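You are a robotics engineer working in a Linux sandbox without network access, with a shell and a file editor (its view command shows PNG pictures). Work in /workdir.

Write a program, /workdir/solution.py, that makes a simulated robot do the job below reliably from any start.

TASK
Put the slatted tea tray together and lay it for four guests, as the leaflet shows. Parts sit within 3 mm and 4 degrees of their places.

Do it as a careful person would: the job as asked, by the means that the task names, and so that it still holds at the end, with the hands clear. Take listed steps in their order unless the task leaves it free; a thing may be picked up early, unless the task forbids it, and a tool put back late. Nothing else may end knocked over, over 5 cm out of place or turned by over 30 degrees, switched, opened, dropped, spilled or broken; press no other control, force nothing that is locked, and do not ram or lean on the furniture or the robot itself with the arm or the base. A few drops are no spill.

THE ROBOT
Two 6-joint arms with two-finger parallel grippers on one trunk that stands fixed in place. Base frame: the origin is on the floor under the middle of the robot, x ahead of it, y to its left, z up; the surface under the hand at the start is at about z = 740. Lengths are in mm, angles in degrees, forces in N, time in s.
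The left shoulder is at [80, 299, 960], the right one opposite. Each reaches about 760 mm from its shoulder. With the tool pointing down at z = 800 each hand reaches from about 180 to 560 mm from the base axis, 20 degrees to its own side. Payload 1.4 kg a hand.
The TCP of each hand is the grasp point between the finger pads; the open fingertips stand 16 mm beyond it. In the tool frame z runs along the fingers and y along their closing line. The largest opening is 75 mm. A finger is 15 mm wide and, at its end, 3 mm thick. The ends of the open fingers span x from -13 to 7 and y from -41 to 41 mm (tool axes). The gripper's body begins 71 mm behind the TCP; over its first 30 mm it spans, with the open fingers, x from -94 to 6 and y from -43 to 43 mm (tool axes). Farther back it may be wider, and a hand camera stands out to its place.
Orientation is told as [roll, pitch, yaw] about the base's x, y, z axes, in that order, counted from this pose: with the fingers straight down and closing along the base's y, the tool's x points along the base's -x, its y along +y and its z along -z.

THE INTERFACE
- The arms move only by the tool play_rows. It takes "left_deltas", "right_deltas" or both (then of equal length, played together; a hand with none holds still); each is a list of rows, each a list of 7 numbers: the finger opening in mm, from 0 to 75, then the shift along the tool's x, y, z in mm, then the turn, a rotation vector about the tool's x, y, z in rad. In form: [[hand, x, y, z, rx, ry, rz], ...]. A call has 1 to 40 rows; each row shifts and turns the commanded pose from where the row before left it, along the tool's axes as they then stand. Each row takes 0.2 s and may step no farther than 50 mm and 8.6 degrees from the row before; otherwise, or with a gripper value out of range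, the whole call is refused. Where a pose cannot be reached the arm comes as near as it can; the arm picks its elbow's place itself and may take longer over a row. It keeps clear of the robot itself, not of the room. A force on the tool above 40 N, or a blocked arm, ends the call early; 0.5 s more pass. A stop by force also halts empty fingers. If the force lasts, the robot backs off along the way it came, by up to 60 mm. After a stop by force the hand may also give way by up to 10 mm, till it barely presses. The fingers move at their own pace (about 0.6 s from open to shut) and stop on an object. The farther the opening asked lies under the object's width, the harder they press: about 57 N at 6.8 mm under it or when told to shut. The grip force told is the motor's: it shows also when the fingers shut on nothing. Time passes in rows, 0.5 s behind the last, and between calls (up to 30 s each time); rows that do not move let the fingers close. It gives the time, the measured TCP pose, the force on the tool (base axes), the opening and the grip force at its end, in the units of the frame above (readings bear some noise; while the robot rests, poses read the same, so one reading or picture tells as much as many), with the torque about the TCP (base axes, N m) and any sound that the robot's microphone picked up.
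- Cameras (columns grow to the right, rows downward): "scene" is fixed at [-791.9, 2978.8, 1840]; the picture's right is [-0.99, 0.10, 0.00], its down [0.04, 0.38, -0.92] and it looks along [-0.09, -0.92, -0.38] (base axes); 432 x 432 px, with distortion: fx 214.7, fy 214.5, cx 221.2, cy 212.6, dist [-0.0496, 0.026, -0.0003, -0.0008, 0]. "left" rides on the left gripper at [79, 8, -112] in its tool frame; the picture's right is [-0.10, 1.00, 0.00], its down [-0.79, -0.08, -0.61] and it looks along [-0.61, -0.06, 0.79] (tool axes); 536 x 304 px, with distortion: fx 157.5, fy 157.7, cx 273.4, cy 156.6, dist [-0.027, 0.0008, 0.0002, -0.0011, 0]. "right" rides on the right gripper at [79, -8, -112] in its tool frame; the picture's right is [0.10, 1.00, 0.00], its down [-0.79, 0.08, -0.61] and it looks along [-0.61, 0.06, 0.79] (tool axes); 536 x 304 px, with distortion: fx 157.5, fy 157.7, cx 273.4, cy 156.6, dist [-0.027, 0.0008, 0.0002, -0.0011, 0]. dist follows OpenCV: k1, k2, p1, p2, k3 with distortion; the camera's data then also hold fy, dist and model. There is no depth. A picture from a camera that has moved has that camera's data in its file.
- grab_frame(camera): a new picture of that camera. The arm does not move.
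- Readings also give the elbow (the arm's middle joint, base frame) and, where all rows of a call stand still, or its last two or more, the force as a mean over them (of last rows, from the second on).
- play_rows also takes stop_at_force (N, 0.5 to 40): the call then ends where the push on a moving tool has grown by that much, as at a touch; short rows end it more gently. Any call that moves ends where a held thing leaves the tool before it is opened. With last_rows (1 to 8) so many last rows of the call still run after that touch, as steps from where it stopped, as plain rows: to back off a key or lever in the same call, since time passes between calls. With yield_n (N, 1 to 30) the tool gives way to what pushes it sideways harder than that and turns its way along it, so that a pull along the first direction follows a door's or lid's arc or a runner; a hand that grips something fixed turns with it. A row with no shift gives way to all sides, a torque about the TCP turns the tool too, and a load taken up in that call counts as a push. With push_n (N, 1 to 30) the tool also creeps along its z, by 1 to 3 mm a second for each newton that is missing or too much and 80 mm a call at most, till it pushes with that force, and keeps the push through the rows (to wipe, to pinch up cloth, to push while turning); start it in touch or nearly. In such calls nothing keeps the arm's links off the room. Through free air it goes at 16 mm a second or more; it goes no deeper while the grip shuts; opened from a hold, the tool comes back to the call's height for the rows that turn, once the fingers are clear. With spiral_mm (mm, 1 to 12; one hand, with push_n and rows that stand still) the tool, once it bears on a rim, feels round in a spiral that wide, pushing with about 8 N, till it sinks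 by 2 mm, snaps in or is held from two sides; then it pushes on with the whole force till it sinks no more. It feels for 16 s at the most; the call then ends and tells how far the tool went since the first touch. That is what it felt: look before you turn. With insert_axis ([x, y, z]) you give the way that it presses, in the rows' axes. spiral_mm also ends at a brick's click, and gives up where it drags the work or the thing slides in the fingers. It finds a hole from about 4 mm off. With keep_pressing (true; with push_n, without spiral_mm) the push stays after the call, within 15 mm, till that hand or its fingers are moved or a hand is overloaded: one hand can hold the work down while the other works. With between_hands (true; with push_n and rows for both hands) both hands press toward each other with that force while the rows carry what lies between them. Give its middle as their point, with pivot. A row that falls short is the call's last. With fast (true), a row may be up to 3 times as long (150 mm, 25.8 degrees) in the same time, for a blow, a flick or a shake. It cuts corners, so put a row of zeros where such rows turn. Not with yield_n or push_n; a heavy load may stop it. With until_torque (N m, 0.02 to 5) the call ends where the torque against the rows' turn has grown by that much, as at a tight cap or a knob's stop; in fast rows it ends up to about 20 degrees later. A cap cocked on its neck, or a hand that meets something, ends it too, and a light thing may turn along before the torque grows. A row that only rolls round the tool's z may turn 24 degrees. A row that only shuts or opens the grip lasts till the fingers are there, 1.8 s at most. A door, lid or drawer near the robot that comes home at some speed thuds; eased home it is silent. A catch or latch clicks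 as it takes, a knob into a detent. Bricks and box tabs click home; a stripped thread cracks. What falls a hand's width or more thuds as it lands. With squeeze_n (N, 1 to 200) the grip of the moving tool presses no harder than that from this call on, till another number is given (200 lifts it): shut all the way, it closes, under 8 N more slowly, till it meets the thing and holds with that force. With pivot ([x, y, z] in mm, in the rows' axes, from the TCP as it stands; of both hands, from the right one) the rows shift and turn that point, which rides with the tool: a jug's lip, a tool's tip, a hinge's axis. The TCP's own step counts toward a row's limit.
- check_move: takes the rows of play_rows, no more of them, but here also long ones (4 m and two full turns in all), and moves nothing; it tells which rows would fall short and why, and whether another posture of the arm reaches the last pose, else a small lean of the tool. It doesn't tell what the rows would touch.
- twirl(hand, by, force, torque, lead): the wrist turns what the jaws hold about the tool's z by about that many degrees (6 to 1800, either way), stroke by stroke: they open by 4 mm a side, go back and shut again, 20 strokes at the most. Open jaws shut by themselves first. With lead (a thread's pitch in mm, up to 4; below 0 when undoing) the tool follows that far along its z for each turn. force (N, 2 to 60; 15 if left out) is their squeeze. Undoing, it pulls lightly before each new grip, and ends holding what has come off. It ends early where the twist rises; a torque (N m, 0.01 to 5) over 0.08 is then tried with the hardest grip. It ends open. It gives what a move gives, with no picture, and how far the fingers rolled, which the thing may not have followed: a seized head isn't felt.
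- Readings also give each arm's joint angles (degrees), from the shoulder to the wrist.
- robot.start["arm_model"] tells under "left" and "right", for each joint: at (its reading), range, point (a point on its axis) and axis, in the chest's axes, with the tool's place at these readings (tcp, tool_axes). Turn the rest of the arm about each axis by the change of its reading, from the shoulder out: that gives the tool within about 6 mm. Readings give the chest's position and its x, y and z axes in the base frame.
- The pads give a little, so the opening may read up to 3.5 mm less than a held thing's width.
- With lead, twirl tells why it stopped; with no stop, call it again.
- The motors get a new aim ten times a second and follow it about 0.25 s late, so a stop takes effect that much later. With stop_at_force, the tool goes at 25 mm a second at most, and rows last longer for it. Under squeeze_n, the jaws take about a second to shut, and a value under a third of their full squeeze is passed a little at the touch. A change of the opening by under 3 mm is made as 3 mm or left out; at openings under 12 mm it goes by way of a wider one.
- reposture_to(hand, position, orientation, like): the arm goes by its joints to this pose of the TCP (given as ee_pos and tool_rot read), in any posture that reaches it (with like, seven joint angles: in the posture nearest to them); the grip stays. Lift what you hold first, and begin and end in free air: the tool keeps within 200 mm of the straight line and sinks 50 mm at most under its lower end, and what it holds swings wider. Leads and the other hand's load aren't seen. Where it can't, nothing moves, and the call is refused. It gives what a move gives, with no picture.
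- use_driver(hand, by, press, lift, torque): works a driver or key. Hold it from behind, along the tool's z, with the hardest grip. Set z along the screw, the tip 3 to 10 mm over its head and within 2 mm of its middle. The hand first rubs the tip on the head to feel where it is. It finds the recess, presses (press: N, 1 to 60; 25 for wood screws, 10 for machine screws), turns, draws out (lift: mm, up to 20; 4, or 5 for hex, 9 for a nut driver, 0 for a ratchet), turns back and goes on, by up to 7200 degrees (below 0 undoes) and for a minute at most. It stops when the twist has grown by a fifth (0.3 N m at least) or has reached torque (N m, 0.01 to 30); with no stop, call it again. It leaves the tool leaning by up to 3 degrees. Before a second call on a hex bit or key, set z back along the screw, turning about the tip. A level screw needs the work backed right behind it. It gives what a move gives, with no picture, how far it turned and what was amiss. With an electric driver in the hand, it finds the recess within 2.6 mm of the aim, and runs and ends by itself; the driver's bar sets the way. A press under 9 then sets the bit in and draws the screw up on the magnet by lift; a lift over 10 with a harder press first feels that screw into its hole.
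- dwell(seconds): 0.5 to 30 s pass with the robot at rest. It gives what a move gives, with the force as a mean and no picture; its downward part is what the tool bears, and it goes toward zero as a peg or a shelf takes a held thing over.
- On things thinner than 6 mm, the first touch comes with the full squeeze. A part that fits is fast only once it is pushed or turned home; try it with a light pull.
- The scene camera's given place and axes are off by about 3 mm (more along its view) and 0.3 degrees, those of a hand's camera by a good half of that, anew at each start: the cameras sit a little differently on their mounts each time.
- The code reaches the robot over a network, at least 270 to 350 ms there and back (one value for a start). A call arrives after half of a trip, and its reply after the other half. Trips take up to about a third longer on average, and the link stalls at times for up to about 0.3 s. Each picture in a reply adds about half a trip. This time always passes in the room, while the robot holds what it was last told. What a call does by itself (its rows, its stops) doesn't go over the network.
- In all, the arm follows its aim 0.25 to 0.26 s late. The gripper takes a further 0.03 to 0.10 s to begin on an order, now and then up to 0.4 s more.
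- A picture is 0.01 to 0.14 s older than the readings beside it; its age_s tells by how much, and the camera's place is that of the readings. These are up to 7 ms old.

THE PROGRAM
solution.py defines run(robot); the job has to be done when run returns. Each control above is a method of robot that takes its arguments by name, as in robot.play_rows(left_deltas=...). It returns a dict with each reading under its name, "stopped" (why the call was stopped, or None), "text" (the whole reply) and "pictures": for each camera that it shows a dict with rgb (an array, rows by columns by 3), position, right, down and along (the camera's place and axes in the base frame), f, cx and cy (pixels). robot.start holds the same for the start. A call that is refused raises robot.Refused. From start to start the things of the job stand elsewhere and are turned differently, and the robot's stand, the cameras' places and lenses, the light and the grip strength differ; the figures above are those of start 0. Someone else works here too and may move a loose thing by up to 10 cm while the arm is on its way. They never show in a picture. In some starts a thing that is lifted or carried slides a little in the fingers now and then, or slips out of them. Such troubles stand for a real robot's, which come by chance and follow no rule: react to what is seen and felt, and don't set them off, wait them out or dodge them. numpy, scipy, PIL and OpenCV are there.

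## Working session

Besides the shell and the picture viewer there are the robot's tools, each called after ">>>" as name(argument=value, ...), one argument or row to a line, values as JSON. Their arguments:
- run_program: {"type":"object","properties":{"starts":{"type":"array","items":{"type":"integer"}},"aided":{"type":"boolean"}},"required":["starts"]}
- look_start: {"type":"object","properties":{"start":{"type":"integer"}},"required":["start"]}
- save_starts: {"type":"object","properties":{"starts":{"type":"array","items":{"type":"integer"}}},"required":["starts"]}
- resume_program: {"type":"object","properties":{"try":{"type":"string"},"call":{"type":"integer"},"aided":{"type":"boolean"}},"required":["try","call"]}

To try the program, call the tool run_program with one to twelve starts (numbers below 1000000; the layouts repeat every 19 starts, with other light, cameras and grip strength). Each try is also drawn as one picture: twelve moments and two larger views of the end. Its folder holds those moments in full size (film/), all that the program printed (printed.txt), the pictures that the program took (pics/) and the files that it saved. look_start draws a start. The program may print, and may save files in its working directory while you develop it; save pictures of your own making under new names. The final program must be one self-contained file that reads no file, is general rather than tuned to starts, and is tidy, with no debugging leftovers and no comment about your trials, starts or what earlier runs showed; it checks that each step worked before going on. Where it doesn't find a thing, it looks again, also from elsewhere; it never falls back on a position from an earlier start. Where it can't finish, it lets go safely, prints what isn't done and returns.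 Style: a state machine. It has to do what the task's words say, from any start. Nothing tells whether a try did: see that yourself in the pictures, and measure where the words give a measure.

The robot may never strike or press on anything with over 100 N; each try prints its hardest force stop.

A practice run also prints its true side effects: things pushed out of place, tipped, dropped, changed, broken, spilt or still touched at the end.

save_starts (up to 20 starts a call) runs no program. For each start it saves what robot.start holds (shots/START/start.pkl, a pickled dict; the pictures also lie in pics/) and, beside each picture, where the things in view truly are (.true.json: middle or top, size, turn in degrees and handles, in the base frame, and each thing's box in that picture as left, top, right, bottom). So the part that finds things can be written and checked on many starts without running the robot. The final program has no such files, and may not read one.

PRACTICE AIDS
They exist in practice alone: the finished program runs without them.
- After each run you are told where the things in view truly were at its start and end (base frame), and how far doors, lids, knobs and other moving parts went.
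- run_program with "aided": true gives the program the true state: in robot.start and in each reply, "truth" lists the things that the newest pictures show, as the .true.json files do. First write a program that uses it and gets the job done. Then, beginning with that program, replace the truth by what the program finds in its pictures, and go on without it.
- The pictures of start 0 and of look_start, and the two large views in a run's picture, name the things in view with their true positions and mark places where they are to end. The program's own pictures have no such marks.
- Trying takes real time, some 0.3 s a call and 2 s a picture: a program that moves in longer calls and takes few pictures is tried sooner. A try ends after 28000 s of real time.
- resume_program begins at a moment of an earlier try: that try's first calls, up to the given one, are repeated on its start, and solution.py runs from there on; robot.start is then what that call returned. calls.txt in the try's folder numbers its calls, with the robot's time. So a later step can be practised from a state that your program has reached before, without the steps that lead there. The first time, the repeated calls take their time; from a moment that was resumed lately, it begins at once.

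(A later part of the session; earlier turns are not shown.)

>>> run_program(
  starts=[161,172,173,174,175,177,179,181,183,185,187,189],
  aided=true,
)

```text
start 161: the program ran to its end; ended at 1416 s after 916 calls; force stops 0; side effects: none; picture: runs/031_start161/film.png
truly, at the start (base frame, mm): drip pan middle [416.0, 614.0, 752.0], turned -5.0 degrees; slat middle [332.0, 116.0, 746.0], turned -9.0 degrees; slat middle [394.0, 86.0, 746.0], turned 1.0 degrees; slat middle [449.0, 118.0, 746.0], turned -4.0 degrees; slat middle [512.0, 88.0, 746.0], turned 5.0 degrees; slat middle [571.0, 105.0, 746.0], turned -2.0 degrees; slat middle [654.0, 59.0, 746.0], turned -10.0 degrees; clay teapot middle [535.0, 779.0, 768.0], turned 47.0 degrees; clay teapot lid middle [369.0, 786.0, 754.0], turned 151.0 degrees; tea pitcher middle [382.0, -199.0, 773.0], turned -89.0 degrees; tea sieve middle [354.0, -56.0, 753.0], turned 117.0 degrees; tasting cup middle [618.0, 531.0, 756.0], turned 151.0 degrees; tasting cup middle [556.0, 438.0, 756.0], turned -106.0 degrees; tasting cup middle [665.0, 318.0, 756.0], turned -96.0 degrees; tasting cup middle [590.0, 350.0, 756.0], turned -89.0 degrees; tea tray frame middle [420.0, 350.0, 764.0], turned -90.0 degrees
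truly, at the end (base frame, mm): drip pan middle [419.0, 351.0, 760.0], turned 90.0 degrees; slat middle [419.0, 450.0, 782.0], turned 90.0 degrees; slat middle [420.0, 330.0, 782.0], turned 90.0 degrees; slat middle [420.0, 410.0, 782.0], turned 90.0 degrees; slat middle [421.0, 370.0, 782.0], turned 90.0 degrees; slat middle [420.0, 290.0, 782.0], turned -90.0 degrees; slat middle [421.0, 250.0, 782.0], turned -90.0 degrees; clay teapot middle [454.0, 409.0, 816.0], turned -90.0 degrees; clay teapot lid middle [454.0, 409.0, 851.0], turned 122.0 degrees; tea pitcher middle [455.0, 290.0, 821.0], turned 91.0 degrees; tea sieve middle [455.0, 290.0, 853.0], turned -163.0 degrees; tasting cup middle [373.0, 256.0, 804.0], turned -170.0 degrees; tasting cup middle [373.0, 380.0, 804.0], turned 13.0 degrees; tasting cup middle [373.0, 319.0, 804.0], turned -156.0 degrees; tasting cup middle [371.0, 443.0, 804.0], turned 112.0 degrees; tea tray frame middle [420.0, 350.0, 764.0], turned -90.0 degrees
SUMMARY troubles 1 states 197 [('teapot', 2), ('lid', 2), ('cup 3', 2), ('cup 4', 2)] undone []

start 172: the program ran to its end; ended at 1017 s after 670 calls; force stops 0; side effects: none; picture: runs/031_start172/film.png
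truly, at the start (base frame, mm): drip pan middle [339.0, 600.0, 752.0], turned -2.0 degrees; slat middle [231.0, 61.0, 746.0], turned -6.0 degrees; slat middle [298.0, 110.0, 746.0], turned -1.0 degrees; slat middle [352.0, 71.0, 746.0], turned 5.0 degrees; slat middle [413.0, 79.0, 746.0], turned -2.0 degrees; slat middle [464.0, 75.0, 746.0], turned 0.0 degrees; slat middle [522.0, 92.0, 746.0], turned 175.0 degrees; clay teapot middle [318.0, 859.0, 768.0], turned -161.0 degrees; clay teapot lid middle [448.0, 744.0, 754.0], turned 41.0 degrees; tea pitcher middle [545.0, -111.0, 773.0], turned -35.0 degrees; tea sieve middle [330.0, -109.0, 753.0], turned 169.0 degrees; tasting cup middle [505.0, 387.0, 756.0], turned 121.0 degrees; tasting cup middle [515.0, 544.0, 756.0], turned 67.0 degrees; tasting cup middle [487.0, 309.0, 756.0], turned -19.0 degrees; tasting cup middle [497.0, 227.0, 756.0], turned 38.0 degrees; tea tray frame middle [320.0, 350.0, 764.0], turned -90.0 degrees
truly, at the end (base frame, mm): drip pan middle [320.0, 348.0, 760.0], turned 90.0 degrees; slat middle [319.0, 250.0, 782.0], turned 90.0 degrees; slat middle [319.0, 409.0, 782.0], turned 90.0 degrees; slat middle [319.0, 449.0, 782.0], turned 90.0 degrees; slat middle [321.0, 369.0, 782.0], turned 90.0 degrees; slat middle [320.0, 329.0, 782.0], turned 90.0 degrees; slat middle [319.0, 290.0, 782.0], turned 90.0 degrees; clay teapot middle [355.0, 409.0, 816.0], turned -90.0 degrees; clay teapot lid middle [355.0, 410.0, 851.0], turned 26.0 degrees; tea pitcher middle [355.0, 288.0, 821.0], turned 91.0 degrees; tea sieve middle [356.0, 287.0, 853.0], turned -21.0 degrees; tasting cup middle [273.0, 442.0, 804.0], turned 111.0 degrees; tasting cup middle [274.0, 256.0, 804.0],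 turned 36.0 degrees; tasting cup middle [273.0, 380.0, 804.0], turned 40.0 degrees; tasting cup middle [273.0, 317.0, 804.0], turned 117.0 degrees; tea tray frame middle [320.0, 349.0, 764.0], turned -90.0 degrees
SUMMARY troubles 0 states 156 [] undone []

start 173: the program ran to its end; ended at 1261 s after 876 calls; force stops 0; side effects: none; picture: runs/031_start173/film.png
truly, at the start (base frame, mm): drip pan middle [357.0, 591.0, 752.0], turned 5.0 degrees; slat middle [243.0, 313.0, 746.0], turned 3.0 degrees; slat middle [292.0, 78.0, 746.0], turned -15.0 degrees; slat middle [402.0, 83.0, 746.0], turned -6.0 degrees; slat middle [462.0, 94.0, 746.0], turned 1.0 degrees; slat middle [526.0, 107.0, 746.0], turned -6.0 degrees; slat middle [583.0, 84.0, 746.0], turned 1.0 degrees; clay teapot middle [462.0, 853.0, 768.0], turned -55.0 degrees; clay teapot lid middle [547.0, 677.0, 754.0], turned -93.0 degrees; tea pitcher middle [472.0, -67.0, 773.0], turned -78.0 degrees; tea sieve middle [312.0, -89.0, 753.0], turned 176.0 degrees; tasting cup middle [565.0, 609.0, 756.0], turned -2.0 degrees; tasting cup middle [571.0, 290.0, 756.0], turned 39.0 degrees; tasting cup middle [559.0, 412.0, 756.0], turned -119.0 degrees; tea tray frame middle [370.0, 350.0, 764.0], turned -90.0 degrees; jasmine middle [425.0, -690.0, 758.0], turned -65.0 degrees
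truly, at the end (base frame, mm): drip pan middle [370.0, 351.0, 760.0], turned 90.0 degrees; slat middle [370.0, 250.0, 782.0], turned 90.0 degrees; slat middle [369.0, 449.0, 782.0], turned 90.0 degrees; slat middle [371.0, 410.0, 782.0], turned 90.0 degrees; slat middle [370.0, 369.0, 782.0], turned 90.0 degrees; slat middle [369.0, 329.0, 782.0], turned -90.0 degrees; slat middle [370.0, 290.0, 782.0], turned 90.0 degrees; clay teapot middle [405.0, 409.0, 816.0], turned -90.0 degrees; clay teapot lid middle [404.0, 410.0, 851.0], turned 157.0 degrees; tea pitcher middle [405.0, 289.0, 821.0], turned 89.0 degrees; tea sieve middle [405.0, 289.0, 853.0], turned 174.0 degrees; tasting cup middle [323.0, 320.0, 804.0], turned -84.0 degrees; tasting cup middle [323.0, 381.0, 804.0], turned 38.0 degrees; tasting cup middle [322.0, 442.0, 804.0], turned -162.0 degrees; tasting cup middle [322.0, 257.0, 804.0], turned 5.0 degrees; tea tray frame middle [370.0, 349.0, 764.0], turned -90.0 degrees
SUMMARY troubles 0 states 179 [('cup 2', 2)] undone []

start 174: the program ran to its end; ended at 1933 s after 1259 calls; force stops 0; side effects: none; picture: runs/031_start174/film.png
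truly, at the start (base frame, mm): drip pan middle [644.0, 195.0, 752.0], turned -52.0 degrees; slat middle [209.0, -121.0, 746.0], turned -52.0 degrees; slat middle [236.0, -198.0, 746.0], turned -44.0 degrees; slat middle [342.0, -176.0, 746.0], turned -47.0 degrees; slat middle [354.0, -240.0, 746.0], turned -49.0 degrees; slat middle [423.0, -276.0, 746.0], turned -47.0 degrees; slat middle [465.0, -411.0, 746.0], turned 32.0 degrees; clay teapot middle [802.0, 307.0, 768.0], turned 14.0 degrees; clay teapot lid middle [694.0, 362.0, 754.0], turned 7.0 degrees; tea pitcher middle [413.0, -466.0, 773.0], turned -47.0 degrees; tea sieve middle [253.0, -379.0, 753.0], turned 44.0 degrees; tasting cup middle [699.0, 1.0, 756.0], turned 34.0 degrees; tasting cup middle [635.0, -73.0, 756.0], turned -37.0 degrees; tasting cup middle [593.0, -151.0, 756.0], turned -35.0 degrees; tasting cup middle [531.0, -193.0, 756.0], turned -120.0 degrees; tea tray frame middle [474.0, 21.0, 764.0], turned -135.0 degrees
truly, at the end (base frame, mm): drip pan middle [478.0, 22.0, 760.0], turned 45.0 degrees; slat middle [405.0, -49.0, 782.0], turned -135.0 degrees; slat middle [546.0, 91.0, 782.0], turned 45.0 degrees; slat middle [518.0, 64.0, 782.0], turned 45.0 degrees; slat middle [489.0, 36.0, 782.0], turned 45.0 degrees; slat middle [461.0, 8.0, 782.0], turned -135.0 degrees; slat middle [433.0, -20.0, 782.0], turned 45.0 degrees; clay teapot middle [542.0, 39.0, 816.0], turned -136.0 degrees; clay teapot lid middle [543.0, 39.0, 851.0], turned -22.0 degrees; tea pitcher middle [455.0, -46.0, 821.0], turned 44.0 degrees; tea sieve middle [455.0, -47.0, 853.0], turned -74.0 degrees; tasting cup middle [374.0, -11.0, 804.0], turned 11.0 degrees; tasting cup middle [419.0, 34.0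, 804.0], turned 39.0 degrees; tasting cup middle [463.0, 77.0, 804.0], turned 18.0 degrees; tasting cup middle [507.0, 120.0, 804.0], turned 173.0 degrees
SUMMARY troubles 0 states 215 [('drip pan', 2), ('cup 2', 2)] undone []

start 175: the program ran to its end; ended at 960 s after 604 calls; force stops 0; side effects: none; picture: runs/031_start175/film.png
truly, at the start (base frame, mm): drip pan middle [326.0, 629.0, 752.0], turned 0.0 degrees; slat middle [240.0, 166.0, 746.0], turned 2.0 degrees; slat middle [295.0, 149.0, 746.0], turned 1.0 degrees; slat middle [357.0, 135.0, 746.0], turned -6.0 degrees; slat middle [415.0, 149.0, 746.0], turned 0.0 degrees; slat middle [479.0, 146.0, 746.0], turned 2.0 degrees; slat middle [609.0, 63.0, 746.0], turned 3.0 degrees; clay teapot middle [509.0, 823.0, 768.0], turned 29.0 degrees; clay teapot lid middle [235.0, 908.0, 754.0], turned 101.0 degrees; tea pitcher middle [478.0, 0.0, 773.0], turned -39.0 degrees; tea sieve middle [365.0, -100.0, 753.0], turned 68.0 degrees; tasting cup middle [512.0, 690.0, 756.0], turned 54.0 degrees; tasting cup middle [466.0, 481.0, 756.0], turned -119.0 degrees; tasting cup middle [460.0, 365.0, 756.0], turned -89.0 degrees; tasting cup middle [469.0, 283.0, 756.0], turned -87.0 degrees; tea tray frame middle [320.0, 400.0, 764.0], turned -90.0 degrees
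truly, at the end (base frame, mm): drip pan middle [321.0, 399.0, 760.0], turned 90.0 degrees; slat middle [321.0, 340.0, 782.0], turned 90.0 degrees; slat middle [320.0, 499.0, 782.0], turned 90.0 degrees; slat middle [321.0, 460.0, 782.0], turned 90.0 degrees; slat middle [321.0, 420.0, 782.0], turned 90.0 degrees; slat middle [321.0, 380.0, 782.0], turned 90.0 degrees; slat middle [321.0, 300.0, 782.0], turned -90.0 degrees; clay teapot middle [355.0, 457.0, 816.0], turned -91.0 degrees; clay teapot lid middle [355.0, 457.0, 851.0], turned 136.0 degrees; tea pitcher middle [354.0, 340.0, 821.0], turned 89.0 degrees; tea sieve middle [354.0, 340.0, 853.0], turned -113.0 degrees; tasting cup middle [274.0, 307.0, 804.0], turned 71.0 degrees; tasting cup middle [273.0, 429.0, 804.0], turned 2.0 degrees; tasting cup middle [273.0, 368.0, 804.0], turned -99.0 degrees; tasting cup middle [273.0, 492.0, 804.0], turned -119.0 degrees; tea tray frame middle [320.0, 399.0, 764.0], turned -90.0 degrees
SUMMARY troubles 0 states 149 [] undone []

start 177: the program ran to its end; ended at 1106 s after 711 calls; force stops 0; side effects: none; picture: runs/031_start177/film.png
truly, at the start (base frame, mm): drip pan middle [395.0, 590.0, 752.0], turned 0.0 degrees; slat middle [277.0, 79.0, 746.0], turned -3.0 degrees; slat middle [341.0, 114.0, 746.0], turned 1.0 degrees; slat middle [401.0, 67.0, 746.0], turned -6.0 degrees; slat middle [476.0, 74.0, 746.0], turned 1.0 degrees; slat middle [525.0, 91.0, 746.0], turned 1.0 degrees; slat middle [646.0, 15.0, 746.0], turned -72.0 degrees; clay teapot middle [434.0, 774.0, 768.0], turned -100.0 degrees; clay teapot lid middle [254.0, 714.0, 754.0], turned -74.0 degrees; tea pitcher middle [471.0, -95.0, 773.0], turned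 -11.0 degrees; tea sieve middle [315.0, -127.0, 753.0], turned 99.0 degrees; tasting cup middle [573.0, 544.0, 756.0], turned 125.0 degrees; tasting cup middle [600.0, 293.0, 756.0], turned 84.0 degrees; tasting cup middle [521.0, 334.0, 756.0], turned 154.0 degrees; tasting cup middle [594.0, 206.0, 756.0], turned 125.0 degrees; tea tray frame middle [370.0, 350.0, 764.0], turned -90.0 degrees
truly, at the end (base frame, mm): drip pan middle [369.0, 350.0, 760.0], turned 90.0 degrees; slat middle [369.0, 451.0, 782.0], turned 90.0 degrees; slat middle [369.0, 411.0, 782.0], turned 90.0 degrees; slat middle [370.0, 371.0, 782.0], turned 90.0 degrees; slat middle [370.0, 331.0, 782.0], turned 90.0 degrees; slat middle [371.0, 291.0, 782.0], turned 90.0 degrees; slat middle [369.0, 251.0, 782.0], turned -90.0 degrees; clay teapot middle [404.0, 410.0, 816.0], turned -90.0 degrees; clay teapot lid middle [404.0, 412.0, 851.0], turned -140.0 degrees; tea pitcher middle [406.0, 291.0, 821.0], turned 91.0 degrees; tea sieve middle [405.0, 291.0, 853.0], turned -59.0 degrees; tasting cup middle [323.0, 258.0, 804.0], turned -173.0 degrees; tasting cup middle [323.0, 321.0, 804.0], turned 35.0 degrees; tasting cup middle [323.0, 444.0, 804.0], turned -95.0 degrees; tasting cup middle [324.0, 384.0, 804.0], turned -13.0 degrees; tea tray frame middle [370.0, 351.0, 764.0], turned -90.0 degrees
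SUMMARY troubles 0 states 154 [('cup 4', 2)] undone []

start 179: the program ran to its end; ended at 875 s after 575 calls; force stops 0; side effects: none; picture: runs/031_start179/film.png
truly, at the start (base frame, mm): drip pan middle [329.0, 597.0, 752.0], turned 1.0 degrees; slat middle [231.0, 119.0, 746.0], turned 0.0 degrees; slat middle [283.0, 89.0, 746.0], turned 5.0 degrees; slat middle [364.0, 77.0, 746.0], turned 0.0 degrees; slat middle [427.0, 107.0, 746.0], turned -1.0 degrees; slat middle [475.0, 91.0, 746.0], turned 1.0 degrees; slat middle [547.0, 105.0, 746.0], turned 6.0 degrees; clay teapot middle [332.0, 766.0, 768.0], turned -119.0 degrees; clay teapot lid middle [237.0, 779.0, 754.0], turned -17.0 degrees; tea pitcher middle [670.0, 72.0, 773.0], turned -50.0 degrees; tea sieve middle [406.0, -79.0, 753.0], turned 113.0 degrees; tasting cup middle [545.0, 522.0, 756.0], turned 87.0 degrees; tasting cup middle [484.0, 413.0, 756.0], turned 126.0 degrees; tasting cup middle [529.0, 314.0, 756.0], turned 58.0 degrees; tasting cup middle [480.0, 236.0, 756.0], turned -92.0 degrees; tea tray frame middle [320.0, 350.0, 764.0], turned -90.0 degrees
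truly, at the end (base frame, mm): drip pan middle [320.0, 350.0, 760.0], turned 90.0 degrees; slat middle [320.0, 371.0, 782.0], turned 90.0 degrees; slat middle [320.0, 411.0, 782.0], turned 90.0 degrees; slat middle [319.0, 450.0, 782.0], turned 90.0 degrees; slat middle [321.0, 331.0, 782.0], turned 90.0 degrees; slat middle [321.0, 291.0, 782.0], turned 90.0 degrees; slat middle [321.0, 251.0, 782.0], turned 90.0 degrees; clay teapot middle [355.0, 409.0, 816.0], turned -90.0 degrees; clay teapot lid middle [355.0, 410.0, 851.0], turned -72.0 degrees; tea pitcher middle [356.0, 291.0, 821.0], turned 90.0 degrees; tea sieve middle [356.0, 291.0, 853.0], turned -99.0 degrees; tasting cup middle [273.0, 259.0, 804.0], turned -146.0 degrees; tasting cup middle [272.0, 444.0, 804.0], turned 92.0 degrees; tasting cup middle [272.0, 320.0, 804.0], turned 76.0 degrees; tasting cup middle [272.0, 382.0, 804.0], turned -61.0 degrees; tea tray frame middle [320.0, 350.0, 764.0], turned -90.0 degrees
SUMMARY troubles 1 states 138 [] undone []

start 181: the program ran to its end; ended at 1154 s after 790 calls; force stops 0; side effects: none; picture: runs/031_start181/film.png
truly, at the start (base frame, mm): drip pan middle [309.0, 593.0, 752.0], turned 0.0 degrees; slat middle [209.0, 95.0, 746.0], turned 1.0 degrees; slat middle [301.0, 73.0, 746.0], turned -5.0 degrees; slat middle [365.0, 78.0, 746.0], turned -178.0 degrees; slat middle [415.0, 99.0, 746.0], turned 0.0 degrees; slat middle [485.0, 68.0, 746.0], turned -3.0 degrees; slat middle [635.0, 34.0, 746.0], turned 47.0 degrees; clay teapot middle [459.0, 770.0, 768.0], turned 161.0 degrees; clay teapot lid middle [258.0, 765.0, 754.0], turned 132.0 degrees; tea pitcher middle [271.0, -118.0, 773.0], turned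 70.0 degrees; tea sieve middle [396.0, -80.0, 753.0], turned -72.0 degrees; tasting cup middle [539.0, 538.0, 756.0], turned -109.0 degrees; tasting cup middle [529.0, 421.0, 756.0], turned -55.0 degrees; tasting cup middle [451.0, 331.0, 756.0], turned -94.0 degrees; tasting cup middle [528.0, 318.0, 756.0], turned 116.0 degrees; tea tray frame middle [320.0, 350.0, 764.0], turned -90.0 degrees
truly, at the end (base frame, mm): drip pan middle [320.0, 351.0, 760.0], turned 90.0 degrees; slat middle [320.0, 251.0, 782.0], turned 90.0 degrees; slat middle [321.0, 450.0, 782.0], turned 90.0 degrees; slat middle [321.0, 371.0, 782.0], turned -90.0 degrees; slat middle [321.0, 331.0, 782.0], turned 90.0 degrees; slat middle [320.0, 411.0, 782.0], turned 90.0 degrees; slat middle [320.0, 291.0, 782.0], turned 90.0 degrees; clay teapot middle [355.0, 410.0, 816.0], turned -90.0 degrees; clay teapot lid middle [354.0, 411.0, 851.0], turned -11.0 degrees; tea pitcher middle [356.0, 290.0, 821.0], turned 89.0 degrees; tea sieve middle [356.0, 290.0, 853.0], turned 49.0 degrees; tasting cup middle [274.0, 259.0, 804.0], turned 12.0 degrees; tasting cup middle [273.0, 443.0, 804.0], turned -93.0 degrees; tasting cup middle [274.0, 319.0, 804.0], turned 18.0 degrees; tasting cup middle [272.0, 382.0, 804.0], turned 157.0 degrees; tea tray frame middle [320.0, 350.0, 764.0], turned -90.0 degrees
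SUMMARY troubles 0 states 154 [] undone []

start 183: the program ran to its end; ended at 985 s after 654 calls; force stops 0; side effects: none; picture: runs/031_start183/film.png
truly, at the start (base frame, mm): drip pan middle [322.0, 605.0, 752.0], turned -3.0 degrees; slat middle [223.0, 81.0, 746.0], turned -2.0 degrees; slat middle [289.0, 61.0, 746.0], turned -5.0 degrees; slat middle [359.0, 77.0, 746.0], turned -6.0 degrees; slat middle [416.0, 115.0, 746.0], turned -2.0 degrees; slat middle [475.0, 91.0, 746.0], turned 1.0 degrees; slat middle [621.0, 97.0, 746.0], turned -77.0 degrees; clay teapot middle [407.0, 774.0, 768.0], turned 155.0 degrees; clay teapot lid middle [300.0, 735.0, 754.0], turned -104.0 degrees; tea pitcher middle [342.0, -135.0, 773.0], turned 150.0 degrees; tea sieve middle [599.0, -5.0, 753.0], turned 88.0 degrees; tasting cup middle [551.0, 534.0, 756.0], turned 33.0 degrees; tasting cup middle [464.0, 448.0, 756.0], turned -72.0 degrees; tasting cup middle [475.0, 298.0, 756.0], turned 150.0 degrees; tasting cup middle [555.0, 272.0, 756.0], turned -16.0 degrees; tea tray frame middle [320.0, 350.0, 764.0], turned -90.0 degrees
truly, at the end (base frame, mm): drip pan middle [319.0, 351.0, 760.0], turned 90.0 degrees; slat middle [320.0, 291.0, 782.0], turned 90.0 degrees; slat middle [319.0, 451.0, 782.0], turned 90.0 degrees; slat middle [320.0, 411.0, 782.0], turned 90.0 degrees; slat middle [320.0, 370.0, 782.0], turned 90.0 degrees; slat middle [320.0, 331.0, 782.0], turned 90.0 degrees; slat middle [321.0, 251.0, 782.0], turned -90.0 degrees; clay teapot middle [356.0, 409.0, 816.0], turned -90.0 degrees; clay teapot lid middle [356.0, 410.0, 851.0], turned -5.0 degrees; tea pitcher middle [355.0, 291.0, 821.0], turned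 91.0 degrees; tea sieve middle [355.0, 290.0, 853.0], turned 86.0 degrees; tasting cup middle [275.0, 256.0, 804.0], turned 162.0 degrees; tasting cup middle [274.0, 444.0, 804.0], turned -14.0 degrees; tasting cup middle [273.0, 381.0, 804.0], turned -162.0 degrees; tasting cup middle [272.0, 320.0, 804.0], turned -159.0 degrees; tea tray frame middle [320.0, 350.0, 764.0], turned -90.0 degrees
SUMMARY troubles 1 states 150 [] undone []

start 185: the program ran to its end; ended at 1173 s after 782 calls; force stops 0; side effects: none; picture: runs/031_start185/film.png
truly, at the start (base frame, mm): drip pan middle [387.0, 640.0, 752.0], turned 6.0 degrees; slat middle [262.0, 65.0, 746.0], turned -1.0 degrees; slat middle [347.0, 84.0, 746.0], turned 7.0 degrees; slat middle [407.0, 71.0, 746.0], turned 2.0 degrees; slat middle [457.0, 74.0, 746.0], turned 1.0 degrees; slat middle [590.0, 176.0, 746.0], turned 4.0 degrees; slat middle [672.0, 21.0, 746.0], turned 65.0 degrees; clay teapot middle [318.0, 802.0, 768.0], turned -173.0 degrees; clay teapot lid middle [579.0, 779.0, 754.0], turned 101.0 degrees; tea pitcher middle [509.0, -69.0, 773.0], turned -110.0 degrees; tea sieve middle [355.0, -92.0, 753.0], turned -160.0 degrees; tasting cup middle [532.0, 453.0, 756.0], turned -165.0 degrees; tasting cup middle [570.0, 564.0, 756.0], turned -4.0 degrees; tasting cup middle [524.0, 339.0, 756.0], turned 107.0 degrees; tasting cup middle [510.0, 200.0, 756.0], turned 7.0 degrees; tea tray frame middle [370.0, 350.0, 764.0], turned -90.0 degrees
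truly, at the end (base frame, mm): drip pan middle [369.0, 351.0, 760.0], turned 90.0 degrees; slat middle [369.0, 451.0, 782.0], turned 90.0 degrees; slat middle [370.0, 411.0, 782.0], turned 90.0 degrees; slat middle [371.0, 371.0, 782.0], turned 90.0 degrees; slat middle [370.0, 331.0, 782.0], turned 90.0 degrees; slat middle [369.0, 292.0, 782.0], turned -90.0 degrees; slat middle [370.0, 252.0, 782.0], turned 90.0 degrees; clay teapot middle [404.0, 410.0, 816.0], turned -90.0 degrees; clay teapot lid middle [403.0, 412.0, 851.0], turned 111.0 degrees; tea pitcher middle [405.0, 292.0, 821.0], turned 92.0 degrees; tea sieve middle [405.0, 291.0, 853.0], turned 23.0 degrees; tasting cup middle [322.0, 443.0, 804.0], turned -34.0 degrees; tasting cup middle [324.0, 258.0, 804.0], turned -110.0 degrees; tasting cup middle [322.0, 320.0, 804.0], turned -101.0 degrees; tasting cup middle [322.0, 381.0, 804.0], turned 77.0 degrees; tea tray frame middle [370.0, 351.0, 764.0], turned -90.0 degrees
SUMMARY troubles 0 states 177 [] undone []

start 187: the program ran to its end; ended at 951 s after 651 calls; force stops 0; side effects: none; picture: runs/031_start187/film.png
truly, at the start (base frame, mm): drip pan middle [337.0, 627.0, 752.0], turned -7.0 degrees; slat middle [228.0, 112.0, 746.0], turned -3.0 degrees; slat middle [294.0, 61.0, 746.0], turned 2.0 degrees; slat middle [355.0, 107.0, 746.0], turned 3.0 degrees; slat middle [410.0, 99.0, 746.0], turned -4.0 degrees; slat middle [471.0, 72.0, 746.0], turned -1.0 degrees; slat middle [532.0, 169.0, 746.0], turned 177.0 degrees; clay teapot middle [359.0, 851.0, 768.0], turned -50.0 degrees; clay teapot lid middle [188.0, 767.0, 754.0], turned -11.0 degrees; tea pitcher middle [310.0, -147.0, 773.0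], turned 0.0 degrees; tea sieve middle [405.0, -98.0, 753.0], turned 130.0 degrees; tasting cup middle [475.0, 479.0, 756.0], turned -73.0 degrees; tasting cup middle [545.0, 401.0, 756.0], turned -13.0 degrees; tasting cup middle [526.0, 314.0, 756.0], turned 112.0 degrees; tasting cup middle [629.0, 109.0, 756.0], turned 33.0 degrees; tea tray frame middle [320.0, 350.0, 764.0], turned -90.0 degrees
truly, at the end (base frame, mm): drip pan middle [319.0, 350.0, 760.0], turned 90.0 degrees; slat middle [320.0, 251.0, 782.0], turned 90.0 degrees; slat middle [319.0, 450.0, 782.0], turned 90.0 degrees; slat middle [321.0, 410.0, 782.0], turned 90.0 degrees; slat middle [320.0, 370.0, 782.0], turned 90.0 degrees; slat middle [320.0, 330.0, 782.0], turned 90.0 degrees; slat middle [320.0, 291.0, 782.0], turned -90.0 degrees; clay teapot middle [356.0, 410.0, 816.0], turned -90.0 degrees; clay teapot lid middle [355.0, 410.0, 851.0], turned -154.0 degrees; tea pitcher middle [355.0, 288.0, 821.0], turned 89.0 degrees; tea sieve middle [355.0, 288.0, 853.0], turned 88.0 degrees; tasting cup middle [272.0, 381.0, 804.0], turned 36.0 degrees; tasting cup middle [272.0, 319.0, 804.0], turned -5.0 degrees; tasting cup middle [272.0, 443.0, 804.0], turned 91.0 degrees; tasting cup middle [273.0, 257.0, 804.0], turned -137.0 degrees; tea tray frame middle [320.0, 350.0, 764.0], turned -90.0 degrees
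SUMMARY troubles 0 states 149 [] undone []

start 189: the program ran to its end; ended at 1266 s after 799 calls; force stops 0; side effects: none; picture: runs/031_start189/film.png
truly, at the start (base frame, mm): drip pan middle [438.0, 601.0, 752.0], turned 178.0 degrees; slat middle [316.0, 18.0, 746.0], turned 4.0 degrees; slat middle [387.0, 71.0, 746.0], turned -2.0 degrees; slat middle [451.0, 67.0, 746.0], turned 12.0 degrees; slat middle [521.0, 86.0, 746.0], turned -1.0 degrees; slat middle [601.0, 156.0, 746.0], turned -2.0 degrees; slat middle [681.0, 2.0, 746.0], turned -20.0 degrees; clay teapot middle [432.0, 872.0, 768.0], turned 176.0 degrees; clay teapot lid middle [401.0, 767.0, 754.0], turned 119.0 degrees; tea pitcher middle [373.0, -137.0, 773.0], turned -28.0 degrees; tea sieve middle [495.0, -146.0, 753.0], turned -13.0 degrees; tasting cup middle [671.0, 670.0, 756.0], turned -177.0 degrees; tasting cup middle [571.0, 397.0, 756.0], turned -86.0 degrees; tasting cup middle [555.0, 290.0, 756.0], turned 78.0 degrees; tasting cup middle [573.0, 472.0, 756.0], turned 21.0 degrees; tea tray frame middle [420.0, 350.0, 764.0], turned -90.0 degrees
truly, at the end (base frame, mm): drip pan middle [418.0, 350.0, 760.0], turned -90.0 degrees; slat middle [420.0, 370.0, 782.0], turned 90.0 degrees; slat middle [420.0, 450.0, 782.0], turned 90.0 degrees; slat middle [420.0, 410.0, 782.0], turned 90.0 degrees; slat middle [420.0, 330.0, 782.0], turned 90.0 degrees; slat middle [420.0, 291.0, 782.0], turned 90.0 degrees; slat middle [420.0, 251.0, 782.0], turned -90.0 degrees; clay teapot middle [453.0, 408.0, 816.0], turned -90.0 degrees; clay teapot lid middle [452.0, 409.0, 851.0], turned 124.0 degrees; tea pitcher middle [455.0, 290.0, 821.0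], turned 90.0 degrees; tea sieve middle [455.0, 290.0, 853.0], turned -150.0 degrees; tasting cup middle [373.0, 258.0, 804.0], turned -85.0 degrees; tasting cup middle [372.0, 444.0, 804.0], turned -137.0 degrees; tasting cup middle [372.0, 382.0, 804.0], turned -159.0 degrees; tasting cup middle [373.0, 319.0, 804.0], turned 13.0 degrees; tea tray frame middle [420.0, 350.0, 764.0], turned -90.0 degrees
SUMMARY troubles 2 states 177 [] undone []
```

```bash
cd /workdir; ls; ls runs | tail -30; cd dev; python3 fin.py 031
```

```text
build.py
dev
list_truth.py
mont.py
pics
runs
shots
show.py
showlog.py
solution.py
src
start0
v
029_start136
029_start138
029_start142
029_start144
029_start151
029_start155
030_start113
030_start116
030_start117
030_start138
030_start157
030_start159
030_start161
030_start163
030_start165
030_start167
030_start169
030_start171
031_start161
031_start172
031_start173
031_start174
031_start175
031_start177
031_start179
031_start181
031_start183
031_start185
031_start187
031_start189
031_start161 rip pan 1.4 slat 1.0 teapot 1.0 lid 1.4 pitcher 0.0/1 sieve 0.0 cup 2.0
031_start172 rip pan 1.0 slat 1.4 teapot 1.0 lid 1.0 pitcher 1.0/1 sieve 2.2 cup 1.0
031_start173 rip pan 2.0 slat 1.4 teapot 1.0 lid 1.4 pitcher 0.0/1 sieve 0.0 cup 2.0
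031_start174 rip pan 3.0!! slat 1.7 teapot 0.5/1 lid 1.1 pitcher 2.5/1 sieve 3.0!! cup 2.1
031_start175 rip pan 1.0 slat 1.4 teapot 1.0/1 lid 2.0 pitcher 1.4/1 sieve 1.4 cup 1.4
031_start177 rip pan 1.4 slat 1.0 teapot 1.0 lid 1.4 pitcher 1.0/1 sieve 0.0 cup 2.2
031_start179 rip pan 0.0 slat 1.4 teapot 0.0 lid 0.0 pitcher 1.4 sieve 1.4 cup 2.0
031_start181 rip pan 1.0 slat 1.4 teapot 1.0 lid 1.4 pitcher 1.0/1 sieve 1.0 cup 2.2
031_start183 rip pan 1.4 slat 1.4 teapot 1.0 lid 1.0 pitcher 1.0/1 sieve 0.0 cup 2.2
031_start185 rip pan 1.0 slat 1.4 teapot 1.0 lid 2.2 pitcher 1.0/2 sieve 0.0 cup 1.4
031_start187 rip pan 1.0 slat 1.0 teapot 1.4 lid 0.0 pitcher 2.0/1 sieve 2.0 cup 1.0
031_start189 rip pan 2.0 slat 1.0 teapot 2.2 lid 3.2!! pitcher 0.0 sieve 0.0 cup 1.4
```

```bash
cd /workdir; cat build.py; wc -l src/*; cat src/g_job.py
```

```text
import glob,sys
files=sorted(glob.glob('/workdir/src/[a-y]_*.py'))+([] if 'final' in sys.argv else ['/workdir/src/z_dev.py'])+(['/workdir/src/zz_drop.txt'] if 'drop' in sys.argv else [])
open('/workdir/solution.py','w').write('\n'.join(open(f).read().rstrip()+'\n' for f in files))
   100 src/a_geometry.py
   330 src/b_shapes.py
   242 src/c_vision.py
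   236 src/d_arm.py
   533 src/e_world.py
   345 src/f_planner.py
   430 src/g_job.py
    69 src/z_dev.py
    16 src/zz_drop.txt
  2301 total

# --------------------------------------------------------------------------------------------------------------- job

PATIENCE = 450


class Goal:
    """A place that the leaflet gives for a part, in the axes of what it sits on. From `entry` above it the way down is
    narrow, and `play` is how closely the part has to be lined up there. Once let go it may be `within` of the place."""

    def __init__(self, name, shape, base, place, entry, play, within=2.3):
        self.name, self.shape, self.base, self.place = name, shape, base, place
        self.entry, self.play, self.within = entry, play, within
        self.gap = 2.5 if shape is SLAT and base else 4.5
        self.part, self.tries, self.done = None, 0, False

    @property
    def pose(self):
        return self.place if self.base is None else self.base.pose @ self.place

    def misses(self, part):
        """How far a part is off sideways, in height, in turn and in lean."""
        off = inverse(self.pose) @ part.pose
        return length(off[:2, 3]), off[2, 3], abs(wrap(heading(off), self.shape.period)) if self.shape.period else 0.0, lean(off)

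    def is_met_by(self, part, allowance=0.0):
        if part.lost:
            return False
        aside, above, turned, leaning = self.misses(part)
        within = min(2.7, self.within + 0.3 * self.tries + allowance)
        return aside < within and turned < within + 0.7 and abs(above) < 3 and leaning < 4


def on_table(shape, spot):
    return Goal("table", shape, None, spot, 8, 3.0)


def leaflet_steps(world):
    frame, top = world.frame, FRAME.height
    (teapot,), (pitcher,) = world.of(TEAPOT), world.of(PITCHER)
    return [Goal("drip pan", PAN, frame, flat(0, 0, FRAME.floor), 19, 1.2, 1.6),
            *[Goal(f"slat {i + 1}", SLAT, frame, flat(40 * i - 100, 0, FRAME.ledge_top), 16, 0.7) for i in range(6)],
            Goal("pitcher", PITCHER, frame, flat(60, 35, top, 180), 7, 0.9, 1.3),
            Goal("teapot", TEAPOT, frame, flat(-60, 35, top), 7, 0.9, 1.3),
            Goal("sieve", SIEVE, pitcher, flat(0, 0, PITCHER.height - SIEVE.plug), 18, 0.9, 1.6),
            Goal("lid", LID, teapot, flat(0, 0, TEAPOT.height - LID.plug), 13, 0.8, 1.6),
            *[Goal(f"cup {i + 1}", CUP, frame, flat(62 * i - 93, -47, top), 7, 1.0, 1.3) for i in range(4)]]


class Job:
    """The state machine: each state is a method that returns the next one."""

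    def __init__(self, robot):
        self.robot, self.hands = robot, [Hand(robot, "left"), Hand(robot, "right")]
        self.world = World(self.hands)
        self.goals = leaflet_steps(self.world)
        self.hand, self.parked = self.hands[0], set()
        self.goal = self.stop = self.part = self.grips = self.grip = self.turn = None
        self.banned, self.searches = [], 0

    def run(self):
        state, patience = self.survey, PATIENCE
        while state and patience > -10:
            patience -= 1
            try:
                state = state() if patience else self.give_up
            except Trouble as trouble:
                print(f"{state.__name__}: {trouble}")
                state = self.recover if patience > 0 and state not in (self.give_up, self.finish) else self.give_up
                patience = patience if state == self.recover else min(patience, 0)
        undone = [goal.name for goal in self.goals if not goal.done]
        print("Not done: " + ", ".join(undone) if undone else "The tray is laid.")

    # ---- states

    def survey(self):
        for hand in self.hands:
            hand.anchor(hand.q)
            self.world.look(hand, self.robot.start["pictures"][hand.side])
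        for hand in self.hands:
            self.sweep(hand, 480, (-40, -5, 30, 65))
        for spin in (-70, 70) if not self.world.frame.lost else ():
            self.view(self.world.frame.pose[:3, 3], 270, spin)
        return self.choose

    def choose(self):
        """Take the first step that is not done, or no longer, and the part for it that is easiest to get."""
        for goal in self.goals:
            if goal.done and goal.shape not in (PAN, SLAT) and goal.part.in_view:
                goal.done = goal.is_met_by(goal.part, 1.0)
        goal = next((goal for goal in self.goals if not goal.done), None)
        if goal is None:
            return self.inspect
        if goal is not self.goal:
            self.goal, self.banned, self.searches = goal, [], 0
        taken = [other.part for other in self.goals if other.done]
        parts = [part for part in self.world.of(goal.shape) if part not in taken and not part.lost]
        if goal.base.lost or not parts:
            return self.search
        for other, part in product(self.goals, parts):
            if other.shape is goal.shape and not other.done and other.is_met_by(part):
                self.settle(other, part)
                return self.choose
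        if goal.tries > 7:
            return self.give_up
        target = goal.pose
        plans = {part: Planner(self.world, part).plan(target, self.banned) for part in parts}
        self.part = min(plans, key=lambda part: plans[part].cost - 1000 * part.astray - 40 * (part is self.part))
        plan, load = plans[self.part], self.world.load_on(self.part)
        if load:
            self.part, plan = load, Planner(self.world, load).plan(load.pose, self.banned, direct=False)
        if plan.cost == np.inf:
            print(f"no way to take the {self.part.shape.name} to its place")
            self.part.misses += 1
            return self.search
        if self.part.hits < 2:
            return self.confirm
        _, hand, self.grips, self.grip, spot = plan
        self.stop = None if spot is None else goal if spot is target else on_table(self.part.shape, spot)
        self.use(hand)
        return self.reach

    def confirm(self):
        """Look from a safe height at a part that has been seen only once, before the hand comes down near it."""
        self.part.hits += 1
        self.view(self.part.middle, 250)
        return self.choose

    def search(self):
        """Look for what is missing: from all sides where it was last, as it may have fallen over, then all over the table."""
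        self.searches += 1
        if self.searches > 8:
            return self.give_up
        wanted = [part.shape for part in (self.goal, self.goal.base, self.part) if part]
        lost = [part for part in self.world.parts if part.lost and part.shape in wanted]
        for part, attempt in product(lost, range(2)):
            if part.lost and part.local is not None:
                pictures = self.circle(part, 36 * attempt + 13 * self.searches)
                self.world.locate(part, self.hand, pictures)
        for hand in self.hands:
            if not lost or any(part.lost for part in lost):
                pictures = self.sweep(hand, (620, 260, 430)[self.searches % 3], np.arange(-70, 95, 32) + 5 * self.searches)
                for part in lost:
                    self.world.locate(part, hand, pictures)
        return self.choose

    def reach(self):
        """Bring the open hand over the part and make sure that the part is still there."""
        hand, part, grips = self.hand, self.part, self.grips
        planner, planned = Planner(self.world, part), part.pose
        hand.opening = planner.pick_opening(grips)
        expected = planner.pick_costs(hand, grips, part.resting, hand.opening)[self.grip]
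        self.banned.append((hand, grips, self.grip))
        hand.follow(Planner(self.world).route(hand, raised(self.grasp_pose(), self.entry() + 40)))
        for _ in range(2):
            self.world.check_heading(hand, self.world.look(hand), part)
            if part.in_view or part.lost or part.fallen:
                break
            hand.rise(25)
        else:
            part.misses += 1
        if part.lost or differ(part.shape, planned, part.pose, 15, 12):
            self.banned.pop()
            return self.choose
        costs = Planner(self.world, part).pick_costs(hand, grips, part.resting, hand.opening)
        if costs[self.grip] == np.inf or costs[self.grip] > expected + 30 and len(self.banned) < 3:
            return self.choose
        return self.grasp

    def grasp(self):
        hand, part, grips, world = self.hand, self.part, self.grips, self.world
        if not self.line_up(lambda: raised(self.grasp_pose(), self.entry()), 2.0, 4):
            raise Trouble(f"the {part.shape.name} is not where it was")
        self.line_up(self.grasp_pose, 1.5, 4)
        hand.fingers(0, squeeze_n=grips.squeeze)
        if not self.holds():
            raise Trouble(f"the fingers closed to {hand.width} mm on the {part.shape.name}")
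        self.banned.pop()
        for goal in self.goals:
            goal.done &= goal.part is not part
        world.attach(part, hand)
        part.misses = 0
        world.blur(part, (1, 1.5, 0.7, 1, 1, 1.5))
        give = difference(grips.approach[self.grip], grips.held[self.grip])
        options = [inverse(nudge(give * share)) @ part.local for share in (1, 0.66, 0.33, 0)]
        hand.rise(max(35, self.goal.entry + 15), 40)
        if length(give) > 1:
            part.local = options[0]
            world.find_in_hand(hand, hand.picture(), part, options)
            world.blur(part, LOOSE / 2)
        return self.carry

    def carry(self):
        """Bring the part over its next stop, unless it has come to sit so in the fingers that it cannot go there."""
        hand, part, stop = self.hand, self.part, self.stop
        self.world.look(hand)
        self.check_hold()
        if stop is None or stop.base and (stop.base.lost or lean(part.local @ self.grips.held[self.grip]) > 15):
            return self.put_aside
        planner, held = Planner(self.world, part), part.local
        self.turn = planner.turn_for(hand, stop.pose, self.grips.release)
        if self.turn is None:
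            return self.put_aside
        hand.follow(planner.route(hand, raised(self.place_pose(), stop.entry + (32 if part.shape is PAN else 18))), 110)
        self.world.blur(part, (1, 0.2, 1, 0.3, 1.5, 0.3))
        self.world.look(hand)
        self.check_hold()
        if stop.base and stop.base.lost or differ(part.shape, held, part.local, 12, 10):
            return self.carry
        return self.set_down if stop.base else self.set_aside

    def put_aside(self):
        """Find a spot on the table for a held part that cannot go to its place as it is held."""
        spot = Planner(self.world, self.part).spot_for(self.hand, self.grips.release)
        if spot is None:
            self.lay_down()
            return self.search
        self.stop = on_table(self.part.shape, spot)
        return self.carry

    def set_aside(self):
        """Lower the part onto the table; one that has to be let go leaning tips upright by itself."""
        hand = self.hand
        self.line_up(lambda: raised(self.place_pose(), self.stop.entry), self.stop.play, 3)
        self.check_hold()
        if not hand.held_up:
            hand.shift(raised(self.place_pose(), -3.5), 14, learn=False)
            self.world.look(hand)
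        if lean(self.stop.pose) < 3:
            return self.let_go
        self.world.drop(self.part)
        hand.fingers(self.grips.release)
        hand.shift(raised(hand.pose @ flat(0, 0, -25), 5), 20, learn=False)
        hand.rise(50)
        return self.search

    def set_down(self):
        """Line the part up just over its place and lower it, until it is seen to sit there."""
        hand, part, stop = self.hand, self.part, self.stop
        stop.tries += 1
        if part.shape is PAN:
            self.line_up(lambda: raised(self.place_pose(), FRAME.height - FRAME.floor + 3), 3.0, 3)
        for attempt in range(5):
            steady = self.line_up(lambda: raised(self.place_pose(), stop.entry), stop.play, 6)
            self.check_hold()
            if hand.held_up:
                hand.rise(30, 30)
                break
            if not steady:
                raise Trouble(f"the {part.shape.name} or its place has shifted")
            hand.shift(raised(self.place_pose(), -3.5), 14, learn=False)
            self.world.look(hand)
            if stop.entry > 10 and stop.misses(part)[1] > stop.gap:
                self.feel_in()
            aside, above, turned, _ = stop.misses(part)
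            if above < stop.gap and aside < stop.within + 0.15 * attempt and turned < 1.5 + stop.play:
                return self.let_go
            if attempt == 4 and aside < 4 and above < 12:
                return self.let_go
            hand.rise(stop.entry + 6, 30)
            self.world.look(hand)
        self.banned.append((hand, self.grips, self.grip))
        return self.put_aside

    def let_go(self):
        hand, part, stop = self.hand, self.part, self.stop
        sits = stop.misses(part)[1] < stop.gap and not hand.held_up
        self.world.attach(part, stop.base)
        self.world.blur(part, (0.8, 0.8, 1.5, 1.5, 1.5, 1) if sits else LOOSE)
        if stop.entry < 10 or sits and part.shape is not SLAT:
            self.world.seat(part, stop.place[2, 3] if stop.base else TABLE)
        hand.fingers(self.grips.release)
        hand.rise(self.grips.entry + 8, 30)
        return self.check

    def check(self):
        """Look at the part that was let go from two heights and, if that leaves a doubt, from the sides. That a slat has
        an end up on the rim shows only from the side."""
        hand, part, stop = self.hand, self.part, self.stop
        hand.opening = WIDE_OPEN
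        for height in (10, 35):
            hand.rise(height)
            self.world.check_heading(hand, self.world.look(hand), part)
        if part.shape is SLAT and stop.base:
            self.world.blur(part, (0, 0, 3, 2.5, 0, 0))
            self.view((stop.pose @ flat(-75 * np.sign(stop.place[0, 3]), -40, 0))[:3, 3], 180, hands=[hand])
        for spin in (40, -40):
            if not part.in_view or stop.base and not stop.is_met_by(part):
                self.view(stop.pose[:3, 3], 190, spin)
        return self.choose

    def inspect(self):
        """Look the finished tray over, and go back to whatever has shifted."""
        for x in (-50, 50):
            self.view(apply(self.world.frame.pose, np.array([[x, 0, FRAME.height]]))[0], 220)
        for goal in self.goals:
            goal.done = goal.shape in (PAN, SLAT) or goal.is_met_by(goal.part, 1.0)
        return self.finish if all(goal.done for goal in self.goals) else self.choose

    def finish(self):
        for hand in self.hands:
            self.park(hand)

    def recover(self):
        """After trouble: carry on with a part that is still held, or else open the hand, back off and look again."""
        hand, part = self.hand, self.part
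        carried = part and part.parent is hand
        if carried and self.holds():
            self.world.blur(part, LOOSE / 2)
            hand.back_off(20)
            return self.carry
        if carried:
            self.world.drop(part)
            self.searches = 0
        if hand.opening < WIDE_OPEN:
            hand.fingers(hand.opening or self.grips.opening)
        hand.back_off(np.clip(TABLE + 200 - hand.pose[2, 3], 0, 70))
        hand.opening = WIDE_OPEN
        if carried:
            return self.search
        self.world.look(hand)
        if part and part.local is not None and part.astray and not part.in_view:
            part.misses += 1
        return self.choose

    def give_up(self):
        """Set down what is held, open the hand and move clear."""
        if self.part and self.part.parent is self.hand:
            self.lay_down()
        return self.finish

    # ---- what the states are made of

    def grasp_pose(self):
        return self.part.resting @ self.grips.approach[self.grip]

    def entry(self):
        return self.grips.entry + 22 * (10 < lean(self.part.pose) and isinstance(self.grips, Grips))

    def place_pose(self):
        return self.stop.pose @ self.turn @ inverse(self.part.local)

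    def holds(self):
        return -6 < self.hand.width - self.grips.width < (12 if self.grips.least_cost else 3.5) and self.hand.width > 2

    def check_hold(self):
        if not self.holds():
            raise Trouble(f"the {self.part.shape.name} has left the fingers")

    def settle(self, goal, part):
        goal.part, goal.done, part.covered = part, True, part.shape is PAN
        self.world.attach(part, goal.base)
        self.world.seat(part, goal.place[2, 3])

    def line_up(self, target, play, tries):
        """Move to a pose that the pictures keep correcting; each correction is made on a short way down from above,
        since the joints stick in very small steps. Returns whether the part stayed in its place."""
        hand, first, held_up = self.hand, target(), 0
        for attempt in range(tries):
            if attempt:
                hand.shift(raised(target(), 8), 40, learn=False)
            hand.shift(target(), 25 if attempt else 40)
            self.world.look(hand)
            held_up += hand.held_up
            if held_up > 1 or self.part.lost or length(target()[:3, 3] - first[:3, 3]) > 12:
                return False
            off = target() @ inverse(hand.pose)
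            ends = apply(hand.pose, np.zeros((1, 3))) if self.part.parent is not hand else apply(self.part.pose, sole(self.part.shape))
            if length((apply(off, ends) - ends)[:, :2]).max() < play and abs((apply(off, ends) - ends)[:, 2].mean()) < 2:
                break
        return True

    def feel_in(self):
        """Slide a part that has caught on an edge round its place, bearing lightly on it, so that it drops in."""
        hand, angle = self.hand, np.radians(np.arange(0, 720, 45))
        radius = 3.5 * np.sin(angle / 4) ** 0.5
        way = [flat(r * np.cos(a), r * np.sin(a), -5) @ self.place_pose() for r, a in zip(radius, angle)]
        hand.follow(hand.joints_near(np.array(way + [raised(self.place_pose(), -3)])), 10, learn=False)
        self.world.blur(self.part, (0.7, 0.3, 0.7, 0.5, 2, 0.5))
        self.world.blur(self.stop.base, (1, 1, 0, 0, 0, 0.5))
        self.world.look(hand)

    def lay_down(self):
        """Lower the held part, as it is, onto whatever is under it, and let it go."""
        hand, part = self.hand, self.part
        gap = -Planner(self.world, part).depths(apply(part.pose, part.shape.surface), 0)[0]
        hand.shift(raised(hand.pose, -gap - 1), 25, learn=False)
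        self.world.drop(part)
        hand.fingers(self.grips.release)
        hand.rise(self.grips.entry + 20, 30)

    def use(self, hand):
        """Make room for one arm by parking the other."""
        for other in self.hands:
            if other is not hand:
                self.park(other)
        self.hand = hand
        self.parked.discard(hand)

    def park(self, hand):
        if hand not in self.parked:
            self.hand, hand.opening = hand, WIDE_OPEN
            hand.follow(Planner(self.world).route(hand, flat(205, 510 * hand.sign, 1000, 55 * hand.sign) @ pose(R=DOWN)), 200)
            self.parked.add(hand)

    def view(self, point, height, spin=0.0, hands=None, fallen=None):
        """Look at a point with the nearest hand that can."""
        planner = Planner(self.world)
        for hand in hands or sorted(self.hands, key=lambda hand: length(point - hand.shoulder)):
            tool = planner.viewpoint(hand, point, height, spin)
            if tool is not None:
                self.use(hand)
                hand.opening = WIDE_OPEN
                hand.follow(planner.route(hand, tool), 200)
                return self.world.look(hand, fallen=fallen)

    def circle(self, part, start):
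        """Pictures from all round the place where a lost part is thought to be."""
        middle, fallen = part.middle, None if part is self.world.frame else part.shape
        views = [self.view(middle + turn(2, start + 72 * i) @ (75, 0, 0), 230, 20 * i - 40, fallen=fallen) for i in range(5)]
        return list(filter(None, views))

    def sweep(self, hand, radius, bearings):
        """Pictures along an arc round a shoulder."""
        points = turn(2, hand.sign * np.array(bearings)) @ (radius, 0, TABLE - hand.shoulder[2]) + hand.shoulder
        return list(filter(None, [self.view(point, 330, hands=[hand]) for point in points if self.world.among_kit(point)]))


def run(robot):
    Job(robot).run()
```

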